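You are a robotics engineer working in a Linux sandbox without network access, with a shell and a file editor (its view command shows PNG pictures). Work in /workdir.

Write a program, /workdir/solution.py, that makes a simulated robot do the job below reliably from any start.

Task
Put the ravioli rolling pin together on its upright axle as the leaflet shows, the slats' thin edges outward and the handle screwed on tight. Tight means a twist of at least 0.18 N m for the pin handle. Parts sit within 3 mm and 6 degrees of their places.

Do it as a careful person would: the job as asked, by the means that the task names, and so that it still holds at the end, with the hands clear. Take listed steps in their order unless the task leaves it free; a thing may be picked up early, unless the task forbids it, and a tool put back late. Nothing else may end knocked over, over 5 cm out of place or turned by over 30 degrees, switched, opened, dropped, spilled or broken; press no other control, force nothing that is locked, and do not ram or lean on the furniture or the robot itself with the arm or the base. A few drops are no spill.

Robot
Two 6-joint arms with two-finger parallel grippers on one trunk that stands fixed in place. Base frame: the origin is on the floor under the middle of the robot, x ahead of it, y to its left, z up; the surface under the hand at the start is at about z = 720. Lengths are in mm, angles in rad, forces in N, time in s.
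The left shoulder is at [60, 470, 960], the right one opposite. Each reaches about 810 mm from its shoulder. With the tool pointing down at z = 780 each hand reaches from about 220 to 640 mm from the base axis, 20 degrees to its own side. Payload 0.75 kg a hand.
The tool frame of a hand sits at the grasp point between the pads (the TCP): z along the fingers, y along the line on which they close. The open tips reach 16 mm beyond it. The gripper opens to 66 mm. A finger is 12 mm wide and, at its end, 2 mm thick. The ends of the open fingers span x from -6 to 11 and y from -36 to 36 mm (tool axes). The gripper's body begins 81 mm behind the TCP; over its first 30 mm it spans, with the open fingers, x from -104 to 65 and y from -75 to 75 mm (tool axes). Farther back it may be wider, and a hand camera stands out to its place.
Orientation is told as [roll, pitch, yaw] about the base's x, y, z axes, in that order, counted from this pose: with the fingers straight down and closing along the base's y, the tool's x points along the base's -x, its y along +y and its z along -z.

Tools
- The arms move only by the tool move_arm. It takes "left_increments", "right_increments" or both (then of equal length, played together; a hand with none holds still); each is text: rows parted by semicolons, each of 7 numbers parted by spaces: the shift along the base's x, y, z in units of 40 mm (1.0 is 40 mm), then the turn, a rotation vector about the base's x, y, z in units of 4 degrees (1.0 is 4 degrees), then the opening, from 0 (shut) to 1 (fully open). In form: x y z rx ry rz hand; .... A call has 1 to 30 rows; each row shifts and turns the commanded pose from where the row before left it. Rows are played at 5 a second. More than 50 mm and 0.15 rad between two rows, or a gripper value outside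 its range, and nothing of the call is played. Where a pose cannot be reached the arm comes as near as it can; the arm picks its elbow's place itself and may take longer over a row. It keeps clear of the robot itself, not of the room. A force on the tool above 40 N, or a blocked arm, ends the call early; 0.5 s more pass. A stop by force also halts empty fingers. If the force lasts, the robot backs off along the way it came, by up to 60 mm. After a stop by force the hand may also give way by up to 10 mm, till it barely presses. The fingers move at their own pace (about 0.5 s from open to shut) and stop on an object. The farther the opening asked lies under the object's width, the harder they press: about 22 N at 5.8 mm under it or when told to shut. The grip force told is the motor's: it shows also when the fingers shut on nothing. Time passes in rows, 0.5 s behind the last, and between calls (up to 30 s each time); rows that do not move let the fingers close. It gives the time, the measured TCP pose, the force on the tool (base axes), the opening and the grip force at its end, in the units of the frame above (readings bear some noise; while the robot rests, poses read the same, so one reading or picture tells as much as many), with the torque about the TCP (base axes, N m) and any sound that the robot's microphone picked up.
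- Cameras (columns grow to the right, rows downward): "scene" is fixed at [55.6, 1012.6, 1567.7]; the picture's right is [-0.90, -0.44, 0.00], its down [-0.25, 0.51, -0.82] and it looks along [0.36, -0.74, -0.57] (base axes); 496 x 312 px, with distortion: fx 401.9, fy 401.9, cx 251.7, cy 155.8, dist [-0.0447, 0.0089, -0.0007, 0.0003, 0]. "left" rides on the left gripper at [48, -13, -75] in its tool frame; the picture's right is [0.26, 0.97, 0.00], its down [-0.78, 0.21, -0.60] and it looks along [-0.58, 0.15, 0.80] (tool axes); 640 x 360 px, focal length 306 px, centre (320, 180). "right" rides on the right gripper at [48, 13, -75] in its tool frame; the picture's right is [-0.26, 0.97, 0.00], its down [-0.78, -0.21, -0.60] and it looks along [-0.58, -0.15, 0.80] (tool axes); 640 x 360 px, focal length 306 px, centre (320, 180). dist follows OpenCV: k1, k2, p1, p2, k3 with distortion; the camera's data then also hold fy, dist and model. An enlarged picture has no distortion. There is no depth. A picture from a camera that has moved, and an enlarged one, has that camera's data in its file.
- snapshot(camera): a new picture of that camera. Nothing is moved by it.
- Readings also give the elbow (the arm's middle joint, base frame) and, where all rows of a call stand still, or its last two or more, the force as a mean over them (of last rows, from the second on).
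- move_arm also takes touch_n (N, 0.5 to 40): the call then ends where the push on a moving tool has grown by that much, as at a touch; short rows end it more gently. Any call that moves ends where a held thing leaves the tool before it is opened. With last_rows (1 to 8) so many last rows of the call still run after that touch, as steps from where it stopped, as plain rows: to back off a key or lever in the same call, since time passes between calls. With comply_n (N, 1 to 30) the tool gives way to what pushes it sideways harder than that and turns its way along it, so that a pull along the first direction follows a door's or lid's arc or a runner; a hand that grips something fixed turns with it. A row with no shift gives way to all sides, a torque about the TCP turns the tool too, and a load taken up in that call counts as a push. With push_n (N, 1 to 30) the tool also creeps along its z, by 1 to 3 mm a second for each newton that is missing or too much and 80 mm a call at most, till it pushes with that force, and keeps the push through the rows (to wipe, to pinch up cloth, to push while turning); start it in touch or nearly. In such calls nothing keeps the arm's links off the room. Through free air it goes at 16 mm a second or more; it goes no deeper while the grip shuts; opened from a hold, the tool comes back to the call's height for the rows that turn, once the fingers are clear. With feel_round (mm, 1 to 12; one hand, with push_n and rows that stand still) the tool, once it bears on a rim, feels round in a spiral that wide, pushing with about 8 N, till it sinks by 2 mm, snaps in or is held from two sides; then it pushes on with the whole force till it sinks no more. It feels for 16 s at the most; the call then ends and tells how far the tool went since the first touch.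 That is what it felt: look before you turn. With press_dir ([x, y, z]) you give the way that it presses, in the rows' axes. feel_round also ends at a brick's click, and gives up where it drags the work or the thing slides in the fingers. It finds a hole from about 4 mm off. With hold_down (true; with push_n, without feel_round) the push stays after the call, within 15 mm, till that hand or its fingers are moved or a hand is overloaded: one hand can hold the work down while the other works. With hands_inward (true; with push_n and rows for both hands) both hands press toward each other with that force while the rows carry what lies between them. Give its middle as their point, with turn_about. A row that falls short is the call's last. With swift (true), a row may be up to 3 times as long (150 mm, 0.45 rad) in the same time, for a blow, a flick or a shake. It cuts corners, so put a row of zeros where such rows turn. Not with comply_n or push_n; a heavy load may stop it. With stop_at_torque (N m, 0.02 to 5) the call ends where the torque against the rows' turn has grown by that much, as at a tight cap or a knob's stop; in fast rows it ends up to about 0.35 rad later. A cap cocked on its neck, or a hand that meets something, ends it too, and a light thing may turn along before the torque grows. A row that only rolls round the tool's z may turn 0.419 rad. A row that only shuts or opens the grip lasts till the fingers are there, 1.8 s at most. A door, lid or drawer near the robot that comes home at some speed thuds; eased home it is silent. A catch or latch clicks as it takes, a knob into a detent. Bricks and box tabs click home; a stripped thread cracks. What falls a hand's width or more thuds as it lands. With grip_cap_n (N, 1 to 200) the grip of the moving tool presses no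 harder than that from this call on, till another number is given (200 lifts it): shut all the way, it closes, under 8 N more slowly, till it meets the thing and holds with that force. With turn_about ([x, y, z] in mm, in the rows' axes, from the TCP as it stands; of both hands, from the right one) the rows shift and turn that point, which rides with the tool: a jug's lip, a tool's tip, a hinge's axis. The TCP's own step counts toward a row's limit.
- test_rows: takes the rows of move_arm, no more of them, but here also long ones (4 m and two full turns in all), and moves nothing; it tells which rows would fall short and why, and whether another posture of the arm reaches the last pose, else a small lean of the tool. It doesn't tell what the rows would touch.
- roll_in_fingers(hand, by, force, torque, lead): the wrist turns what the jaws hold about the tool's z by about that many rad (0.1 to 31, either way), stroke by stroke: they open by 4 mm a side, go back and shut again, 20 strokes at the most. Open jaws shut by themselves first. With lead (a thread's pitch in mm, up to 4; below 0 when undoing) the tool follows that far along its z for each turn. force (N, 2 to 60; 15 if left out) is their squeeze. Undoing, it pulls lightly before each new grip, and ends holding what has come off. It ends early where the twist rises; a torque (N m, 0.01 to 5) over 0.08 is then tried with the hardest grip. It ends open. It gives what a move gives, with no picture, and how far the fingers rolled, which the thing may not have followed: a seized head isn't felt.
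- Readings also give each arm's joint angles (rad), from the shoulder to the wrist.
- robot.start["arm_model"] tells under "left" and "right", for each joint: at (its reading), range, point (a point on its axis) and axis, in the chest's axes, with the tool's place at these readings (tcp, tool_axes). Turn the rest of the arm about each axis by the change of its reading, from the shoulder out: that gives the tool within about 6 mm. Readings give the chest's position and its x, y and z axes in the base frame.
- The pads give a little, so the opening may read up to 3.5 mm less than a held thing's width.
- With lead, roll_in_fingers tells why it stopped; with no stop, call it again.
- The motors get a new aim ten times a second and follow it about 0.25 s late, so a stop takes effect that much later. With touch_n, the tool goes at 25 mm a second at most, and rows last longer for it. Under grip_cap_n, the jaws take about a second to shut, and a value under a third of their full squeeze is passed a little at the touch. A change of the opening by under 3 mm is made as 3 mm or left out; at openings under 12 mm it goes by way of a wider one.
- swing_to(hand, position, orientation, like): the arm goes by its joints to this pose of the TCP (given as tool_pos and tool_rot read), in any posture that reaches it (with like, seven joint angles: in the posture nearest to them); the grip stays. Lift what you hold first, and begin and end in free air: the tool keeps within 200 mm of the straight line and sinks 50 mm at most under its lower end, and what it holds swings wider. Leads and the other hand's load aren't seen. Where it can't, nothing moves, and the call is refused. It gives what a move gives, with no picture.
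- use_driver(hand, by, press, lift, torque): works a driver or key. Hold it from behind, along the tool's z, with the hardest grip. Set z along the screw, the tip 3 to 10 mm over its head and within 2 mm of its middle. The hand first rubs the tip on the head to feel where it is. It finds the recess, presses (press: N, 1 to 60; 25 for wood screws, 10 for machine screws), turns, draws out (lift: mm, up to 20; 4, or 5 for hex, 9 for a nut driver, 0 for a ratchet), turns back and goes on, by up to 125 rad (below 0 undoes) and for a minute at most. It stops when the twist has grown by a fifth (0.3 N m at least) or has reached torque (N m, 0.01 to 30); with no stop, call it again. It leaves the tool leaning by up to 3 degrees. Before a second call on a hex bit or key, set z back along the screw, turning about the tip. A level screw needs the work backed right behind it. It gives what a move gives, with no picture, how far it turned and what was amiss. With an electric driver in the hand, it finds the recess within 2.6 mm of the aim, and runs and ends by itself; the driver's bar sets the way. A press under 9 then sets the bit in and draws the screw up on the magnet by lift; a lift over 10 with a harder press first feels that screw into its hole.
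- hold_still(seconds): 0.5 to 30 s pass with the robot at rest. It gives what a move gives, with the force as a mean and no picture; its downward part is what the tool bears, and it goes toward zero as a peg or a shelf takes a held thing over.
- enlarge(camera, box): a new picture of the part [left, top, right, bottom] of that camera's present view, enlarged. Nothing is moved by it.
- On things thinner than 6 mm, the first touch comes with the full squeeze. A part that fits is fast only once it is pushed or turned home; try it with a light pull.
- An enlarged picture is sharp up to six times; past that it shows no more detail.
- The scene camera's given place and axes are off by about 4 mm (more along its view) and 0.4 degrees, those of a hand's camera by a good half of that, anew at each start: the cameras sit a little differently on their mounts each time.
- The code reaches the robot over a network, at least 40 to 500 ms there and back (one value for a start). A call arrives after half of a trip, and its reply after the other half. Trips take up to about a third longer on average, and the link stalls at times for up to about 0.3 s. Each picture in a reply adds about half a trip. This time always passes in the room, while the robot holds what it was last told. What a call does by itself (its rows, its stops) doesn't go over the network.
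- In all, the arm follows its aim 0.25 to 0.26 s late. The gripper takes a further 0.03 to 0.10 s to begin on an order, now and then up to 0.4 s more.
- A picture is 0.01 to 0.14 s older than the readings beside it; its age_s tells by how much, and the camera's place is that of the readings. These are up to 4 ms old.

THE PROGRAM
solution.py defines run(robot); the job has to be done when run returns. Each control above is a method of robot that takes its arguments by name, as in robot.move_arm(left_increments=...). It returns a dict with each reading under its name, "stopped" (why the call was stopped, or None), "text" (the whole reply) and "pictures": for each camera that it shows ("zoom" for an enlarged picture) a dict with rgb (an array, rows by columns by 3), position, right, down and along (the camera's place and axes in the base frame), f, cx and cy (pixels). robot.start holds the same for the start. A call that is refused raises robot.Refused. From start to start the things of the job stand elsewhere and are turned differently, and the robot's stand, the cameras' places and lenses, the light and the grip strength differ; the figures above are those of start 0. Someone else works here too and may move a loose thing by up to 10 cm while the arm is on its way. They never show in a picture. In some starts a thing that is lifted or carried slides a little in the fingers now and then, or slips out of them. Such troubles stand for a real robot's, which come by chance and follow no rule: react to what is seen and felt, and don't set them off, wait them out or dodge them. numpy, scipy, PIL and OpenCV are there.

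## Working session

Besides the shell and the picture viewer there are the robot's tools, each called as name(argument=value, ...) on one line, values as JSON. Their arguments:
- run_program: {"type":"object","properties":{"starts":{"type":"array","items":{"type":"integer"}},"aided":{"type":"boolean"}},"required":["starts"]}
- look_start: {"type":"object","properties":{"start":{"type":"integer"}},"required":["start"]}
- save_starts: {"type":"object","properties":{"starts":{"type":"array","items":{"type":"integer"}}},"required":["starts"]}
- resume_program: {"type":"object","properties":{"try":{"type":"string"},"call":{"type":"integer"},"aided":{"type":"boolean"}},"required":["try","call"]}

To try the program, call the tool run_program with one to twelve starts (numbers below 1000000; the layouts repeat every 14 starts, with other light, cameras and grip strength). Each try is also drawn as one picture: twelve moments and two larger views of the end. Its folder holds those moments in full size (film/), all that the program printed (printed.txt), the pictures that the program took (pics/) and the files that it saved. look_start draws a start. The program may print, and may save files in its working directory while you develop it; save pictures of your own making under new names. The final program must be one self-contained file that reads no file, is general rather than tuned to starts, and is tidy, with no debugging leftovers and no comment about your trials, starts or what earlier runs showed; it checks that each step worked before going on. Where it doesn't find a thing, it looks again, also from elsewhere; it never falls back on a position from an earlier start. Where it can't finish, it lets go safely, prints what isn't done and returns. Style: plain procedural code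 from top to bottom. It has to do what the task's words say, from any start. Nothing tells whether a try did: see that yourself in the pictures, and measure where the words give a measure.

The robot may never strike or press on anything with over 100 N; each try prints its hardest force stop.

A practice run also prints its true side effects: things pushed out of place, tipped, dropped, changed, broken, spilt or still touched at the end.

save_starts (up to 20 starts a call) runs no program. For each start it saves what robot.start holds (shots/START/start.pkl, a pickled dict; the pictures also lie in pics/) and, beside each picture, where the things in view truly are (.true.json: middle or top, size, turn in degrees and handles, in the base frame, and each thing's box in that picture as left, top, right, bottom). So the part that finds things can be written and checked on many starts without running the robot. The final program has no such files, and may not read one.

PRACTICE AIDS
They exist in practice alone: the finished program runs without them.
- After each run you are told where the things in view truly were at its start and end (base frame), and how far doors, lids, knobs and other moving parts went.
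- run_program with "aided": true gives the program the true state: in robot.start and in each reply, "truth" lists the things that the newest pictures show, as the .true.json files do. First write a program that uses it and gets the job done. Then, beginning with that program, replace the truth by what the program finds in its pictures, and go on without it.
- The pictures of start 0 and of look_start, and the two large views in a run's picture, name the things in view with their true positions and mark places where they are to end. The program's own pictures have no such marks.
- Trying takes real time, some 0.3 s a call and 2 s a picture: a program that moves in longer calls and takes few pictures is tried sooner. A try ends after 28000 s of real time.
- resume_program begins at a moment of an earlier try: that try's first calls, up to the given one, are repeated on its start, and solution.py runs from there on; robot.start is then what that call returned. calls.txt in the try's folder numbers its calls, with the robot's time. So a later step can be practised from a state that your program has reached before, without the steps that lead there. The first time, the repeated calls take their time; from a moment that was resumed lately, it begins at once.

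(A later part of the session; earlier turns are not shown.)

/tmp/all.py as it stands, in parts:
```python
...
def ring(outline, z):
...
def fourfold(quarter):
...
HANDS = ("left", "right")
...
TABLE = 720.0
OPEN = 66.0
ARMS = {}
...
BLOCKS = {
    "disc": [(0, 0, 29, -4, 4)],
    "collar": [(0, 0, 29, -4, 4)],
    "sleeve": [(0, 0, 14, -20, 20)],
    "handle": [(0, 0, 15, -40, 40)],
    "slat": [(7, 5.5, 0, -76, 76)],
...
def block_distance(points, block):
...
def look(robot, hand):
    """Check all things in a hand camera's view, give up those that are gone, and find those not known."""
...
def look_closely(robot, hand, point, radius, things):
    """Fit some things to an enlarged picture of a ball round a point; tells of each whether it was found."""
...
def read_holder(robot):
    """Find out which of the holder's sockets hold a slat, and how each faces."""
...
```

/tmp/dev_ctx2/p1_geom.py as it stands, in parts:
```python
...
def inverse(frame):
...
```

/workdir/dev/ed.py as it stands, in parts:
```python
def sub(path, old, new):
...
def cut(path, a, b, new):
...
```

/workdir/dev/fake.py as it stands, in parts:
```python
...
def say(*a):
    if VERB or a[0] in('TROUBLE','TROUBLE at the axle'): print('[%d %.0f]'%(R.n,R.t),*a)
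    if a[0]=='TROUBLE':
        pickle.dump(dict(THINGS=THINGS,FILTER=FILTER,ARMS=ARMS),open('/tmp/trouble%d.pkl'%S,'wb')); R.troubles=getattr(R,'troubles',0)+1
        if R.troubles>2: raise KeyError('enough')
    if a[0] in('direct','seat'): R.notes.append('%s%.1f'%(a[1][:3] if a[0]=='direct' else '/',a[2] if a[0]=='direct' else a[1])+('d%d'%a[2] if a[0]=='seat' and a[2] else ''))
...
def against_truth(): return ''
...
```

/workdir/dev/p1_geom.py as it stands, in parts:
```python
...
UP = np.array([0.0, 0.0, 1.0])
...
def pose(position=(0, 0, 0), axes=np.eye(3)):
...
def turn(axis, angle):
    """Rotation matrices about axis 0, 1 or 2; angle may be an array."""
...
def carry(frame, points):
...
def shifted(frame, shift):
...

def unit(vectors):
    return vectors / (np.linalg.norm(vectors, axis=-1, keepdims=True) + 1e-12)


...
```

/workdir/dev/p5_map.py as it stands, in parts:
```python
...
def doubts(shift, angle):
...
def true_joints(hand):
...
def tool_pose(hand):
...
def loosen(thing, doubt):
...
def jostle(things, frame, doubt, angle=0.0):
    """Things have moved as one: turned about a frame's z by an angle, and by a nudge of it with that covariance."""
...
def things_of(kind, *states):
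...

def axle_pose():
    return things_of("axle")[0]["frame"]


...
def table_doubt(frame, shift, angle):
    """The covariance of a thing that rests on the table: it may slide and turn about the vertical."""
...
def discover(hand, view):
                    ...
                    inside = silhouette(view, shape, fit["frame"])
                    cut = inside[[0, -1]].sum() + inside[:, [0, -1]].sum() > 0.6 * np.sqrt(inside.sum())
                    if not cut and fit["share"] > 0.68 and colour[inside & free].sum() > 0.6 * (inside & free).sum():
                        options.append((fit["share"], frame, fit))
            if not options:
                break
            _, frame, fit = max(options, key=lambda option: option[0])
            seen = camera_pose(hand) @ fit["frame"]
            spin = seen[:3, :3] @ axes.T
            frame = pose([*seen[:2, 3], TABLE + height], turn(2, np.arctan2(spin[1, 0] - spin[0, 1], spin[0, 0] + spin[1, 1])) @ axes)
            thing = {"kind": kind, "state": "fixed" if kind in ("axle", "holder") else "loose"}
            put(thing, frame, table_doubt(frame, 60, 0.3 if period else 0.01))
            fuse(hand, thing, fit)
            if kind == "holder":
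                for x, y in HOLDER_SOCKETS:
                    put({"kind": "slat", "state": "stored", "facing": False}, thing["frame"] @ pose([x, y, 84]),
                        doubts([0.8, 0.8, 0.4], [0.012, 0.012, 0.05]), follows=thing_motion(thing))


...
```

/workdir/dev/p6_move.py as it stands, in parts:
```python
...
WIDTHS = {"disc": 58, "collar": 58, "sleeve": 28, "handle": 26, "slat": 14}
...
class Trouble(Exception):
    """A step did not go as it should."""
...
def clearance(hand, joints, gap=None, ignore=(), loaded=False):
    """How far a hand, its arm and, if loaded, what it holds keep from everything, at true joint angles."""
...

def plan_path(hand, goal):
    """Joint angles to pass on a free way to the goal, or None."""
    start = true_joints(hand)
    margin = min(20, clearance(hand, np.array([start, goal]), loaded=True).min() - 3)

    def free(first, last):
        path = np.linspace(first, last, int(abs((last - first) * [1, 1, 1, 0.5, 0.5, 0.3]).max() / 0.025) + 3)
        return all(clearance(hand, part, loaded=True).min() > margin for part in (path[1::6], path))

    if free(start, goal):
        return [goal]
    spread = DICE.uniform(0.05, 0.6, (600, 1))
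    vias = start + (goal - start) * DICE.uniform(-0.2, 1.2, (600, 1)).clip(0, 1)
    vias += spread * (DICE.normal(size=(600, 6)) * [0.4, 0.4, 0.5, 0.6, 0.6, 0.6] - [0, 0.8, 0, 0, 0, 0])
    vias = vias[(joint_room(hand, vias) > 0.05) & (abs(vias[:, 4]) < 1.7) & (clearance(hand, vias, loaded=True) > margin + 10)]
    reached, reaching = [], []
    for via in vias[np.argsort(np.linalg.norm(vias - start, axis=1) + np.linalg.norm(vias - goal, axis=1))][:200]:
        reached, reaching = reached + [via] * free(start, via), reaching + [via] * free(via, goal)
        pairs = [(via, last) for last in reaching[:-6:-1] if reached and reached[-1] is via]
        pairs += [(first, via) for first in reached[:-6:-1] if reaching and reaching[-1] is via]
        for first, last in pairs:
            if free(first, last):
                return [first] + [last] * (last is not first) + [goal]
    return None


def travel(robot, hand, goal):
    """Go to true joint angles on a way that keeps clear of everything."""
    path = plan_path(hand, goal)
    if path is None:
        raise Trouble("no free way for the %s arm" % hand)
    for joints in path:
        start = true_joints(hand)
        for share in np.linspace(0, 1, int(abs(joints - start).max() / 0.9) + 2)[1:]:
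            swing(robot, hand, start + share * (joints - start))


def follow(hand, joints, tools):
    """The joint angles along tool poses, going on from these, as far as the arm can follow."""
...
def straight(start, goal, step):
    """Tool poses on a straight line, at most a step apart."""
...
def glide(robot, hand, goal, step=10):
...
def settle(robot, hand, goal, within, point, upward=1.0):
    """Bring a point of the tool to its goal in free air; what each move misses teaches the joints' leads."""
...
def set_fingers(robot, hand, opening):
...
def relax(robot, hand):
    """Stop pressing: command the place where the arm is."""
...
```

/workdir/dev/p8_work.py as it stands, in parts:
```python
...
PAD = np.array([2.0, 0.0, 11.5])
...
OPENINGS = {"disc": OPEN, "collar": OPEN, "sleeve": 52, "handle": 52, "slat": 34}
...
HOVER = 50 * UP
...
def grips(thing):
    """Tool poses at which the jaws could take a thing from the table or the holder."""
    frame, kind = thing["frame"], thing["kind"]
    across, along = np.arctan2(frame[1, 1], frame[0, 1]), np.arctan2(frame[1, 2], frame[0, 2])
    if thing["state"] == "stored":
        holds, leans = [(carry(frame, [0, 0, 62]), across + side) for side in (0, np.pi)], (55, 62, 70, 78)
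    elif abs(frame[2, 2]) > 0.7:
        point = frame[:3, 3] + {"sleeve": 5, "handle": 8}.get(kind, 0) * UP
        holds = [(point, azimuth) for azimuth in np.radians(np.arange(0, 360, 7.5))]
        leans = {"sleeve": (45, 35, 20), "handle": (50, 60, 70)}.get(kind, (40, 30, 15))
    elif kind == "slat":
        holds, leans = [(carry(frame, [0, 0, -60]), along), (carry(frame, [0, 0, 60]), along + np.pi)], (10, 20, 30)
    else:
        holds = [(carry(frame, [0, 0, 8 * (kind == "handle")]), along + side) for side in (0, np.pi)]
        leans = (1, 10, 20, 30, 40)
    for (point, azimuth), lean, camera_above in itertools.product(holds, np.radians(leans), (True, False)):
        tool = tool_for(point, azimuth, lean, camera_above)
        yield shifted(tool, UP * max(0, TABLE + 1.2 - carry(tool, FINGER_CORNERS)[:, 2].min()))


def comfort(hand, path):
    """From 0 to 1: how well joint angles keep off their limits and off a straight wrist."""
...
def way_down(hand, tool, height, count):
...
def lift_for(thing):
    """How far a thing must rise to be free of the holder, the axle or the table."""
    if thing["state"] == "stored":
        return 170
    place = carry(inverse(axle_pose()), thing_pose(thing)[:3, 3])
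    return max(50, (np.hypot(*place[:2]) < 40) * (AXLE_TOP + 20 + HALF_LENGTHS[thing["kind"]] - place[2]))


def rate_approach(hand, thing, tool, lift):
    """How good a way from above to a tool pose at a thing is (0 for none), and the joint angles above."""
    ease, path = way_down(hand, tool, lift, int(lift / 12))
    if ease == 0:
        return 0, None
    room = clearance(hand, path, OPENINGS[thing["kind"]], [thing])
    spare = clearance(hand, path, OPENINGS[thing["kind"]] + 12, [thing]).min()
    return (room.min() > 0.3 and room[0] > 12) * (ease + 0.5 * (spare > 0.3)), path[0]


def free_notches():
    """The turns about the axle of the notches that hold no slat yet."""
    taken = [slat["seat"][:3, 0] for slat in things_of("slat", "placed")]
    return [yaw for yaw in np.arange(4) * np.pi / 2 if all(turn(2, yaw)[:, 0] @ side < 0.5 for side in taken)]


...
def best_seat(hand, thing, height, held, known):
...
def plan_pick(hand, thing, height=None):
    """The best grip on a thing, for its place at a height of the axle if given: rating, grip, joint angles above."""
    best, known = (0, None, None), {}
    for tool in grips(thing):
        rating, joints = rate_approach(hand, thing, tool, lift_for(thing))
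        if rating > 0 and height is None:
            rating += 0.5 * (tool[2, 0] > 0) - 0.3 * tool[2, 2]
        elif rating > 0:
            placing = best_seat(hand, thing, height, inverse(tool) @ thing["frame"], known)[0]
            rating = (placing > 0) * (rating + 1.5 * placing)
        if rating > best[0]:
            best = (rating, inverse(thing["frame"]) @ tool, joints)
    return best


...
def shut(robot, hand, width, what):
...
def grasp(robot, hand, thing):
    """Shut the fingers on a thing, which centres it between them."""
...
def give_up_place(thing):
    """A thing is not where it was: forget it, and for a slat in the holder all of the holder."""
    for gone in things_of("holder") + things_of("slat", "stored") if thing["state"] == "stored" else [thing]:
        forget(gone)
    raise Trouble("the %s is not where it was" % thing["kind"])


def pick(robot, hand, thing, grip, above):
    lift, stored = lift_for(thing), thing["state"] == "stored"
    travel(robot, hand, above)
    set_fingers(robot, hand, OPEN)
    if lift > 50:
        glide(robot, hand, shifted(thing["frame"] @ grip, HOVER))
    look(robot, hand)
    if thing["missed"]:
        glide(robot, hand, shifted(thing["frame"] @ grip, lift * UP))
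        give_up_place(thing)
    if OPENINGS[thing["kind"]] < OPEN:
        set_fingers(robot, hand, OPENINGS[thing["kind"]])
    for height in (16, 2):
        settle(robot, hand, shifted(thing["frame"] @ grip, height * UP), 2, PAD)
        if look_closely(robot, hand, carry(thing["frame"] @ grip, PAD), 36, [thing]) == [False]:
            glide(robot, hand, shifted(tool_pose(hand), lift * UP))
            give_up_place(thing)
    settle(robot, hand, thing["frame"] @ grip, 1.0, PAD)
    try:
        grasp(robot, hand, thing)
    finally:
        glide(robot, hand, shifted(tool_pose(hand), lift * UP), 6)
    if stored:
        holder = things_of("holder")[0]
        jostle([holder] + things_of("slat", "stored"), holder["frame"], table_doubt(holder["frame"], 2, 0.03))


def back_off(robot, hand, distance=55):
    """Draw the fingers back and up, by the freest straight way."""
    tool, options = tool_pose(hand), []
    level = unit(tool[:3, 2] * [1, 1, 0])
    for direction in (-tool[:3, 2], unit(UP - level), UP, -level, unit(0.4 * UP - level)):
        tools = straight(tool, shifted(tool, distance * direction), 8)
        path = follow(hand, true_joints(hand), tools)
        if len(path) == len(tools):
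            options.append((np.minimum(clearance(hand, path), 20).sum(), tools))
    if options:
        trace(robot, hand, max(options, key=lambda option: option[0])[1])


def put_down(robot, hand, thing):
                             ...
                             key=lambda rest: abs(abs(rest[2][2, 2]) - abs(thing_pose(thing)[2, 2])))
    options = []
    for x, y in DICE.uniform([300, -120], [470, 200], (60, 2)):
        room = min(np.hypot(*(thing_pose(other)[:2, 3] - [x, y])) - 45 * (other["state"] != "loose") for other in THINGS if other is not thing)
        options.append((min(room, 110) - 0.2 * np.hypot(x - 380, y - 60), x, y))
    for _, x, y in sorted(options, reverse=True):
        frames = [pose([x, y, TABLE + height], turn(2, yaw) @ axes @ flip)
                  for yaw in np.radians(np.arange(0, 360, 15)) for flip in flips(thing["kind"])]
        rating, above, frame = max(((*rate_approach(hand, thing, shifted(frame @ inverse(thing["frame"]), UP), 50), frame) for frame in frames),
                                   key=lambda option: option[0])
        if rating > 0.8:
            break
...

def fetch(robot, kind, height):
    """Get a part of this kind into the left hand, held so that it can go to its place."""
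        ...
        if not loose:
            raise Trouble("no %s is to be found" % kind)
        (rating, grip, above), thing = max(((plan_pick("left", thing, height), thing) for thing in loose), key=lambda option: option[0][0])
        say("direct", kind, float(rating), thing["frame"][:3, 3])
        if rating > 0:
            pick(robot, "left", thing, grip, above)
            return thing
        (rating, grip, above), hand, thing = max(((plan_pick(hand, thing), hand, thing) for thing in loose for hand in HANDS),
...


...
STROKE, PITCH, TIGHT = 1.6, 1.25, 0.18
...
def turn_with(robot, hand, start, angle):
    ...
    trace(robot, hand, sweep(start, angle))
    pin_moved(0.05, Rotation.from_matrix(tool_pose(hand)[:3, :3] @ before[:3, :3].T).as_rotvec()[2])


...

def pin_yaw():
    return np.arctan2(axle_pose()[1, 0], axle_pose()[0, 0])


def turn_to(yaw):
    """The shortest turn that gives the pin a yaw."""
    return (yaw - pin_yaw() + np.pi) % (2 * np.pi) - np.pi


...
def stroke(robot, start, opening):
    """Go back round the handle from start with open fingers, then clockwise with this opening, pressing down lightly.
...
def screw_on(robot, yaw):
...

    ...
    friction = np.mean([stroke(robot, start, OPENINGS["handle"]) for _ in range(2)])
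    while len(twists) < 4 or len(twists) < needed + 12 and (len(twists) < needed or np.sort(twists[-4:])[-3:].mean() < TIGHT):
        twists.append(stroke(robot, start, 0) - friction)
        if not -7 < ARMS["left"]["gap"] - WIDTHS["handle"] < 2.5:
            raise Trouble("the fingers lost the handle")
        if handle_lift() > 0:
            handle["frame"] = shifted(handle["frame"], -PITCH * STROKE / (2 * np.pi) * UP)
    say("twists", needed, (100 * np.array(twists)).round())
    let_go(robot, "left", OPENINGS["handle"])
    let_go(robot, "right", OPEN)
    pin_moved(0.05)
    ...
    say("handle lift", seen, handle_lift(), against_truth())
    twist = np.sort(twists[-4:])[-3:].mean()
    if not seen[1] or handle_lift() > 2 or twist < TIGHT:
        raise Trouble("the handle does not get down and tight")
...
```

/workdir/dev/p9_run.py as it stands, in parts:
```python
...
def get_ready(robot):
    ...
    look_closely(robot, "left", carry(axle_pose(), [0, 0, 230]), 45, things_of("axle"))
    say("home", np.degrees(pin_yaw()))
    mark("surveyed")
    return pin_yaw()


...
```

```bash
cd /workdir && cat dev/ed.py && cp -r dev /tmp/dev_bak5 && python3 - <<'E'
exec(open('/workdir/dev/ed.py').read())
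f='dev/p8_work.py'
import inspect
sub(f,'leans = {"sleeve": (45, 35, 20), "handle": (50, 60, 70)}.get(kind, (40, 30, 15))','leans = {"sleeve": (45, 38, 30, 20), "handle": (50, 60, 70)}.get(kind, (40, 35, 30, 25, 15))')
sub(f,'''        return 170
''','''        return 90
''')
cut(f,'def rate_approach(','def free_notches','''def rate_approach(hand, thing, tool, gone=()):
    """How good the way from above to a tool pose at a thing is (0 for none), and the joint angles above."""
    lift = 50 if thing["hand"] else lift_for(thing)
    ease, path = way_down(hand, tool, lift, int(lift / 12))
    if ease == 0:
        return 0, None
    room = clearance(hand, path, OPENINGS[thing["kind"]], [thing, *gone])
    if room.min() < 0.3 or room[0] < 8:
        return 0, None
    return ease * (1 + 0.5 * (clearance(hand, path, OPENINGS[thing["kind"]] + 12, [thing, *gone]).min() > 0.3)), path[0]


''')
sub(f,'rate_approach(hand, thing, tool, lift_for(thing))','rate_approach(hand, thing, tool)')
sub(f,'''shifted(frame @ inverse(thing["frame"]), UP), 50), frame)''','''shifted(frame @ inverse(thing["frame"]), UP)), frame)''')
sub(f,'''            rating += 0.5 * (tool[2, 0] > 0) - 0.3 * tool[2, 2]
''','''            rating *= 1 + 0.3 * (tool[2, 0] > 0) - 0.2 * tool[2, 2]
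''')
sub(f,'''            placing = best_seat(hand, thing, height, inverse(tool) @ thing["frame"], known)[0]
            rating = (placing > 0) * (rating + 1.5 * placing)
''','''            rating *= best_seat(hand, thing, height, inverse(tool) @ thing["frame"], known)[0]
''')
cut(f,'def pick(robot','def back_off','''def approach(robot, hand, thing, grip, above):
    """Bring the open fingers down round a thing, looking at it on the way."""
    lift = lift_for(thing)
    travel(robot, hand, above)
    set_fingers(robot, hand, OPEN)
    if lift > 50:
        glide(robot, hand, shifted(thing["frame"] @ grip, HOVER))
    look(robot, hand)
    if thing["missed"]:
        glide(robot, hand, shifted(thing["frame"] @ grip, lift * UP))
        give_up_place(thing)
    if OPENINGS[thing["kind"]] < OPEN:
        set_fingers(robot, hand, OPENINGS[thing["kind"]])
    for height in (16, 2):
        settle(robot, hand, shifted(thing["frame"] @ grip, height * UP), 2, PAD)
        if look_closely(robot, hand, carry(thing["frame"] @ grip, PAD), 36, [thing]) == [False]:
            glide(robot, hand, shifted(tool_pose(hand), lift * UP))
            give_up_place(thing)
    settle(robot, hand, thing["frame"] @ grip, 1.0, PAD)


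def pick(robot, hand, thing, grip, above):
    lift, stored = lift_for(thing), thing["state"] == "stored"
    approach(robot, hand, thing, grip, above)
    try:
        grasp(robot, hand, thing)
    finally:
        glide(robot, hand, shifted(tool_pose(hand), lift * UP), 6)
    if stored:
        holder = things_of("holder")[0]
        jostle(holder_and_slats(), holder["frame"], table_doubt(holder["frame"], 2, 0.03))


''')
sub(f,'''things_of("holder") + things_of("slat", "stored") if thing''','''holder_and_slats() if thing''')
sub(f,'''def fetch(robot, kind, height):''','''# ---------------------------------------------------------------- getting at the parts

HOLDER_MOVED = np.zeros(3)
HOLDER_SHIFT, HOLDER_TURN, EASY = 38, 0.38, 0.6
DRAG_DEPTH = 68 * UP


def holder_motion(step):
    """The motion, in the base's axes, that shifts the holder by step[:2] and turns it by step[2]."""
    middle = things_of("holder")[0]["frame"][:3, 3]
    return pose(middle + [*step[:2], 0], turn(2, step[2])) @ pose(-middle)


def ease_of_taking(thing, gone):
    """How good the best grip on a thing is, up to EASY, without the things that will be gone by then."""
    best = 0
    for hand in HANDS[:1 if thing["kind"] == "slat" else 2]:
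        for tool in grips(thing):
            best = max(best, rate_approach(hand, thing, tool, gone)[0])
            if best > EASY:
                return EASY
    return best


def ease_after(step, things, gone):
    """How well the hardest of some things could be taken after a step of the holder; 0 where it would hit something."""
    group, motion = holder_and_slats(), holder_motion(step)
    frames = [member["frame"] for member in group]
    rim = ring(fourfold([(50, y) for y in range(-50, 50, 10)]), 5)
    rim = np.vstack([carry(holder_motion(share * step) @ frames[0], rim) for share in (0.5, 1)])
    for thing in things_of(None, "loose") + things_of("axle"):
        if step.any() and block_distance(carry(inverse(thing["frame"]), rim), BLOCKS[thing["kind"]][0]).min() < 8:
            return 0
    for member in group:
        member["frame"] = motion @ member["frame"]
    ease = min(ease_of_taking(thing, gone) for thing in things)
    for member, frame in zip(group, frames):
        member["frame"] = frame
    return ease


def plan_drag(step):
    """The best grip on a slat by which to drag the holder a step: rating, slat, grip and joint angles above."""
    best = (0, None, None, None)
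    for slat in things_of("slat", "stored"):
        for tool in grips(slat):
            rating, above = rate_approach("left", slat, tool)
            low, end = shifted(tool, -DRAG_DEPTH), holder_motion(step) @ shifted(tool, -DRAG_DEPTH)
            down = straight(shifted(tool, lift_for(slat) * UP), low, 20)
            tools = down + straight(low, end, 15) + straight(end, shifted(end, DRAG_DEPTH + HOVER), 20)
            path = follow("left", above, tools) if rating else []
            if (len(path) == len(tools) and comfort("left", path) > best[0]
                    and clearance("left", path[:len(down)], OPENINGS["slat"], [slat]).min() > 1
                    and clearance("left", path, OPENINGS["slat"], holder_and_slats()).min() > 3):
                best = (comfort("left", path), slat, inverse(slat["frame"]) @ tool, above)
    return best


def drag_holder(robot, step, slat, grip, above):
    """Take a slat just over its socket and draw the holder along by it."""
    approach(robot, "left", slat, grip, above)
    glide(robot, "left", shifted(tool_pose("left"), -DRAG_DEPTH), 6)
    shut(robot, "left", WIDTHS["slat"], "slat")
    holder, before = things_of("holder")[0], tool_pose("left")
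    glide(robot, "left", holder_motion(step) @ before, 4)
    relax(robot, "left")
    motion, first = tool_pose("left") @ inverse(before), holder["frame"]
    jostle(holder_and_slats(), first, table_doubt(first, 4, 0.08), yaw_of(motion))
    for member in holder_and_slats():
        member["frame"] = shifted(member["frame"], (motion @ first - first)[:3, 3] * [1, 1, 0])
    for member in things_of("slat", "stored"):
        loosen(member, doubts([0.6, 0.6, 0.2], [0.012, 0.012, 0.04]))
    set_fingers(robot, "left", OPENINGS["slat"])
    glide(robot, "left", shifted(tool_pose("left"), DRAG_DEPTH + HOVER), 6)
    set_fingers(robot, "left", OPEN)
    look(robot, "left")
    HOLDER_MOVED[:] += [*(holder["frame"] - first)[:2, 3], yaw_of(holder["frame"] @ inverse(first))]
    say("dragged", step * [1, 1, 57], HOLDER_MOVED * [1, 1, 57], holder["missed"], against_truth())


def make_room(robot, things, gone):
    """Where the hardest of some things is awkward to take, shift the holder a little, if that helps."""
    now = ease_after(np.zeros(3), things, gone) if things_of("slat", "stored") else EASY
    if now == EASY:
        return
    read_holder(robot)
    toward = unit((ARMS["left"]["shoulder"] - things_of("holder")[0]["frame"][:3, 3])[:2])
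    shifts = [np.zeros(2)] + [HOLDER_SHIFT * turn(2, angle)[:2, :2] @ toward for angle in (0, 0.7, -0.7, 1.4, -1.4)]
    steps = [np.r_[shift, angle] - HOLDER_MOVED for angle in (0, HOLDER_TURN, -HOLDER_TURN) for shift in shifts]
    for ease, step in sorted(((ease_after(step, things, gone), step) for step in steps), key=lambda option: -option[0]):
        say("room", float(now), float(ease), step * [1, 1, 57])
        if ease < now + 0.1:
            return
        rating, *drag = plan_drag(step)
        if rating > 0.2:
            return drag_holder(robot, step, *drag)


def fetch(robot, kind, height):''')
sub(f,'''            raise Trouble("no %s is to be found" % kind)
''','''            raise Trouble("no %s is to be found" % kind)
        if kind == "slat":
            make_room(robot, things_of(None, "loose", "stored"), things_of("slat", "stored"))
        else:
            make_room(robot, [max(loose, key=lambda thing: ease_of_taking(thing, []))], [])
''')
cut(f,'def pin_yaw():','def turn_to','')
sub(f,'yaw - pin_yaw()','yaw - yaw_of(axle_pose())')
sub(f,'Rotation.from_matrix(tool_pose(hand)[:3, :3] @ before[:3, :3].T).as_rotvec()[2]','yaw_of(tool_pose(hand) @ inverse(before))')
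sub(f,'''    while len(twists) < 4 or len(twists) < needed + 12 and (len(twists) < needed or np.sort(twists[-4:])[-3:].mean() < TIGHT):
        twists.append(stroke(robot, start, 0) - friction)
''','''    for count in range(1, int(needed) + 13):
        twists.append(stroke(robot, start, 0) - friction)
        twist = np.sort(twists[-4:])[-3:].mean()
''')
sub(f,'''PITCH * STROKE / (2 * np.pi) * UP)
''','''PITCH * STROKE / (2 * np.pi) * UP)
        if count >= max(needed, 4) and twist >= TIGHT:
            break
''')
sub(f,'''    twist = np.sort(twists[-4:])[-3:].mean()
    if not seen''','''    if not seen''')
g='dev/p9_run.py'
sub(g,'np.degrees(pin_yaw())','np.degrees(yaw_of(axle_pose()))')
sub(g,'return pin_yaw()','return yaw_of(axle_pose())')
sub('dev/p1_geom.py','''def unit(vectors):''','''def yaw_of(frame):
    """How far a nearly upright frame is turned about the vertical."""
    return np.arctan2(frame[1, 0] - frame[0, 1], frame[0, 0] + frame[1, 1])


def unit(vectors):''')
m='dev/p5_map.py'
sub(m,'''            spin = seen[:3, :3] @ axes.T
            frame = pose([*seen[:2, 3], TABLE + height], turn(2, np.arctan2(spin[1, 0] - spin[0, 1], spin[0, 0] + spin[1, 1])) @ axes)
''','''            frame = pose([*seen[:2, 3], TABLE + height], turn(2, yaw_of(seen[:3, :3] @ axes.T)) @ axes)
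''')
sub(m,'''def axle_pose():''','''def holder_and_slats():
    return things_of("holder") + things_of("slat", "stored")


def axle_pose():''')
v='dev/p6_move.py'
cut(v,'def plan_path(','    if free(start, goal)','''def plan_path(hand, goal, widening):
    """Joint angles to pass on a free way to the goal, or None. Away from its ends the way gets wider, by so many mm a rad."""
    start, weights = true_joints(hand), [1, 1, 1, 0.5, 0.5, 0.3]
    ends = np.array([start, goal])
    margins = clearance(hand, ends, loaded=True) - 3

    def spare(path):
        wanted = (margins + widening * abs((path[:, None] - ends) * weights).max(axis=2)).min(axis=1)
        return clearance(hand, path, loaded=True) - np.minimum(wanted, 20)

    def free(first, last):
        path = np.linspace(first, last, int(abs((last - first) * weights).max() / 0.025) + 3)
        return all(spare(part).min() > 0 for part in (path[1::6], path))

''')
sub(v,'(clearance(hand, vias, loaded=True) > margin + 10)','(spare(vias) > 10)')
sub(v,'path = plan_path(hand, goal)','path = plan_path(hand, goal, 60) or plan_path(hand, goal, 0)')
E
grep -n "DICE" dev/p*.py | head -3
python3 - <<'E'
exec(open('/workdir/dev/ed.py').read())
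sub('/workdir/dev/fake.py',"if VERB or a[0] in('TROUBLE','TROUBLE at the axle')","if VERB or a[0] in('TROUBLE','TROUBLE at the axle','room','dragged')")
E
export OMP_NUM_THREADS=1; time (seq 0 13 | xargs -P2 -I{} sh -c 'python3 dev/fake.py {} > /tmp/fake{}.txt 2>&1'); for i in $(seq 0 13); do cat /tmp/fake$i.txt | tail -8; done
```

```text
def sub(path, old, new):
    path='/workdir/dev/'+path; s=open(path).read(); assert s.count(old)==1,(path,old,s.count(old)); open(path,'w').write(s.replace(old,new))
def cut(path, a, b, new):
    path='/workdir/dev/'+path; s=open(path).read(); i=s.index(a); j=s.index(b,i) if b else len(s); open(path,'w').write(s[:i]+new+s[j:])
dev/p3_edges.py:3:DICE = np.random.default_rng(0)
dev/p3_edges.py:94:    trials = np.vstack([np.zeros(6), 1.3 * DICE.normal(size=(int(np.clip(150 * np.prod(1 + sizes / span), 200, 5000)), 6))])
dev/p3_edges.py:103:        trials[np.arange(1000) % 25 > 0] += DICE.normal(size=(960, 6)) * np.minimum(0.5, 0.6 * span / sizes)
The pin is together; its handle is tight at 0.21 N m.
start 0 calls 561 pics 159 sim 1372 cpu 20 dis4.0 /1.8d70 sle4.7 /2.2 dis0.0 dis4.5 /2.0d13 sle4.8 /2.2 dis0.0 dis4.9 /2.2 sle4.7 /2.2 dis0.0 dis4.1 /2.2 sla4.3 /1.9d35 sla4.4 /1.9d35 sla4.4 /1.9d35 sla4.4 /1.9d35 col3.0 /1.5 han4.9 /2.2
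  File "/workdir/dev/fake.py", line 15, in say
    if R.troubles>2: raise KeyError('enough')
                     ^^^^^^^^^^^^^^^^^^^^^^^^
KeyError: 'enough'
[128 294] TROUBLE no hand can reach the sleeve
[128 294] TROUBLE no hand can reach the sleeve
[128 294] TROUBLE no hand can reach the sleeve
start 1 calls 128 pics 50 sim 294 cpu 10 dis4.3 /1.8d70 sle4.7 /2.2 dis4.5 /2.0d13 sle4.8 /2.2 dis4.1 /2.2 sle0.0 sle0.0 sle0.0
layout lacks ['slat']
The pin is together; its handle is tight at 0.21 N m.
start 2 calls 497 pics 145 sim 1239 cpu 17 dis4.3 /1.8d70 sle4.7 /2.2 dis3.9 /2.0d13 sle4.8 /2.2 dis4.6 /2.2 sle4.5 /2.2 dis0.0 dis4.9 /2.2 sla4.3 /1.9d35 sla4.4 /1.9d35 sla4.2 /1.9d35 sla4.4 /1.9d35 col4.7 /2.1 han4.9 /2.2
  File "/workdir/dev/fake.py", line 15, in say
    if R.troubles>2: raise KeyError('enough')
                     ^^^^^^^^^^^^^^^^^^^^^^^^
KeyError: 'enough'
[297 663] TROUBLE no hand can reach the slat
[297 663] TROUBLE no hand can reach the slat
[297 663] TROUBLE no hand can reach the slat
start 3 calls 297 pics 103 sim 663 cpu 17 dis4.3 /1.8d70 sle4.7 /2.2 dis0.0 dis4.6 /2.0d13 sle4.8 /2.2 dis0.0 dis4.9 /2.2 sle4.9 /2.2 dis0.0 dis4.9 /2.2 sla3.6 /1.9d35 sla0.0 sla0.0 sla0.0
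The pin is together; its handle is tight at 0.18 N m.
start 4 calls 548 pics 152 sim 1343 cpu 22 dis4.3 /1.8d70 sle4.7 /2.1 dis4.3 /2.0d13 sle4.8 /2.2 dis0.0 dis4.9 /2.2 sle4.9 /2.2 dis0.0 dis4.9 /2.2 sla4.3 /1.9d35 sla4.4 /1.9d35 sla4.4 /1.9d35 sla4.4 /1.9d35 col4.7 /2.1 han4.8 /2.2
The pin is together; its handle is tight at 0.20 N m.
start 5 calls 524 pics 145 sim 1292 cpu 21 dis4.2 /1.8d70 sle4.7 /2.2 dis4.4 /1.9d13 sle4.8 /2.2 dis4.0 /2.2 sle4.9 /2.2 dis0.0 dis4.9 /2.2 sla4.3 /1.9d35 sla4.4 /1.9d35 sla4.4 /1.9d35 sla4.4 /1.9d35 col4.7 /2.1 han4.0 /2.2
  File "/workdir/dev/fake.py", line 15, in say
    if R.troubles>2: raise KeyError('enough')
                     ^^^^^^^^^^^^^^^^^^^^^^^^
KeyError: 'enough'
[428 961] TROUBLE no hand can reach the collar
[428 961] TROUBLE no hand can reach the collar
[428 961] TROUBLE no hand can reach the collar
start 6 calls 428 pics 129 sim 961 cpu 15 dis4.3 /1.8d70 sle4.7 /2.2 dis3.6 /1.5d13 sle4.8 /2.2 dis0.0 dis4.8 /2.2 sle4.8 /2.2 dis0.0 dis4.9 /2.1 sla4.3 /1.9d35 sla4.4 /1.9d35 sla4.4 /1.9d35 sla4.4 /1.9d35 col0.0 col0.0 col0.0
  File "/workdir/dev/fake.py", line 15, in say
    if R.troubles>2: raise KeyError('enough')
                     ^^^^^^^^^^^^^^^^^^^^^^^^
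KeyError: 'enough'
[225 504] TROUBLE no hand can reach the slat
[225 504] TROUBLE no hand can reach the slat
[225 504] TROUBLE no hand can reach the slat
start 7 calls 225 pics 85 sim 504 cpu 15 dis4.3 /1.8d70 sle4.7 /2.2 dis4.5 /2.0d13 sle4.8 /2.2 dis0.0 dis4.9 /2.2 sle4.9 /2.2 dis0.0 dis4.9 /2.2 sla0.0 sla0.0 sla0.0
The pin is together; its handle is tight at 0.20 N m.
start 8 calls 567 pics 159 sim 1385 cpu 21 dis2.1 /1.0d52 sle4.7 /2.2 dis0.0 dis4.5 /2.0d13 sle4.8 /2.2 dis0.0 dis4.8 /2.2 sle4.9 /2.2 dis0.0 dis4.9 /2.2 sla4.3 /1.9d35 sla4.4 /1.9d35 sla4.4 /1.9d35 sla4.4 /1.9d35 col2.0 /0.9 han4.9 /2.2
  File "/workdir/dev/fake.py", line 15, in say
    if R.troubles>2: raise KeyError('enough')
                     ^^^^^^^^^^^^^^^^^^^^^^^^
KeyError: 'enough'
[244 545] TROUBLE no hand can reach the slat
[244 545] TROUBLE no hand can reach the slat
[244 545] TROUBLE no hand can reach the slat
start 9 calls 244 pics 92 sim 545 cpu 16 dis4.3 /1.8d70 sle4.7 /2.2 dis0.0 dis4.6 /2.0d13 sle4.8 /2.2 dis0.0 dis4.9 /2.2 sle4.9 /2.2 dis0.0 dis4.9 /2.2 sla0.0 sla0.0 sla0.0
  File "/workdir/dev/fake.py", line 15, in say
    if R.troubles>2: raise KeyError('enough')
                     ^^^^^^^^^^^^^^^^^^^^^^^^
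KeyError: 'enough'
[433 971] TROUBLE no hand can reach the collar
[433 971] TROUBLE no hand can reach the collar
[433 971] TROUBLE no hand can reach the collar
start 10 calls 433 pics 129 sim 971 cpu 19 dis4.3 /1.8d70 sle4.7 /2.2 dis4.5 /2.0d13 sle4.8 /2.2 dis0.0 dis4.9 /2.2 sle4.9 /2.2 dis0.0 dis4.9 /2.2 sla4.3 /1.9d35 sla4.4 /1.9d35 sla4.4 /1.9d35 sla4.4 /1.9d35 col0.0 col0.0 col0.0
The pin is together; its handle is tight at 0.22 N m.
start 11 calls 531 pics 152 sim 1309 cpu 18 dis4.3 /1.8d70 sle4.7 /2.2 dis4.2 /2.0d13 sle4.8 /2.2 dis0.0 dis4.9 /2.2 sle3.1 /1.6 dis0.0 dis4.9 /2.2 sla4.4 /1.9d35 sla4.4 /1.9d35 sla4.4 /1.9d35 sla4.4 /1.9d35 col4.7 /2.1 han4.4 /2.2
  File "/workdir/dev/fake.py", line 15, in say
    if R.troubles>2: raise KeyError('enough')
                     ^^^^^^^^^^^^^^^^^^^^^^^^
KeyError: 'enough'
[160 361] TROUBLE no hand can reach the sleeve
[160 361] TROUBLE no hand can reach the sleeve
[160 361] TROUBLE no hand can reach the sleeve
start 12 calls 160 pics 57 sim 361 cpu 8 dis4.3 /1.8d70 sle4.7 /2.2 dis4.0 /2.0d13 sle4.8 /2.2 dis0.0 dis4.9 /2.2 sle0.0 sle0.0 sle0.0
The pin is together; its handle is tight at 0.20 N m.
start 13 calls 539 pics 152 sim 1325 cpu 22 dis4.3 /1.8d70 sle4.7 /2.1 dis4.5 /2.0d13 sle4.8 /2.2 dis0.0 dis4.9 /2.2 sle4.9 /2.2 dis0.0 dis4.9 /2.2 sla4.3 /1.9d35 sla4.4 /1.9d35 sla4.4 /1.9d35 sla4.4 /1.9d35 col4.7 /2.1 han4.0 /1.6Traceback (most recent call last):
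  File "<stdin>", line 4, in <module>
  File "<string>", line 2, in sub
FileNotFoundError: [Errno 2] No such file or directory: '/workdir/dev/dev/p8_work.py'
Traceback (most recent call last):
  File "<stdin>", line 2, in <module>
  File "<string>", line 2, in sub
FileNotFoundError: [Errno 2] No such file or directory: '/workdir/dev//workdir/dev/fake.py'

real	2m12.376s
user	4m2.089s
sys	0m4.258s
```

```bash
ls -t /tmp/bash_jobs.$UID | head -3; d=$(ls -td /tmp/bash_jobs.$UID/* | sed -n 2p); ls -la $d
```

```text
9c8e7dc1b121
total 148
drwxr-xr-x  8 agent agent  4096 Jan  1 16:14 .
drwxr-xr-x 22 root  root   4096 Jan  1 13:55 ..
drwxr-xr-x  2 agent agent  4096 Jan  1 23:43 __pycache__
-rwxr-xr-x  1 agent agent   405 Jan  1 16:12 build.sh
drwxr-xr-x  2 agent agent  4096 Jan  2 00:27 dev
-rw-r--r--  1 agent agent   926 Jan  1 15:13 mont.py
drwxr-xr-x  2 agent agent  4096 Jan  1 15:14 pics
drwxr-xr-x 29 agent agent  4096 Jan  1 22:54 runs
drwxr-xr-x 16 agent agent  4096 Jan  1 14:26 shots
-rw-r--r--  1 agent agent 93134 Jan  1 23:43 solution.py
drwxr-xr-x  3 agent agent  4096 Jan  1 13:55 start0
-rw-r--r--  1 agent agent   536 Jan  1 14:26 tab.py
-rw-r--r--  1 agent agent   318 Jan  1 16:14 v.py
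```

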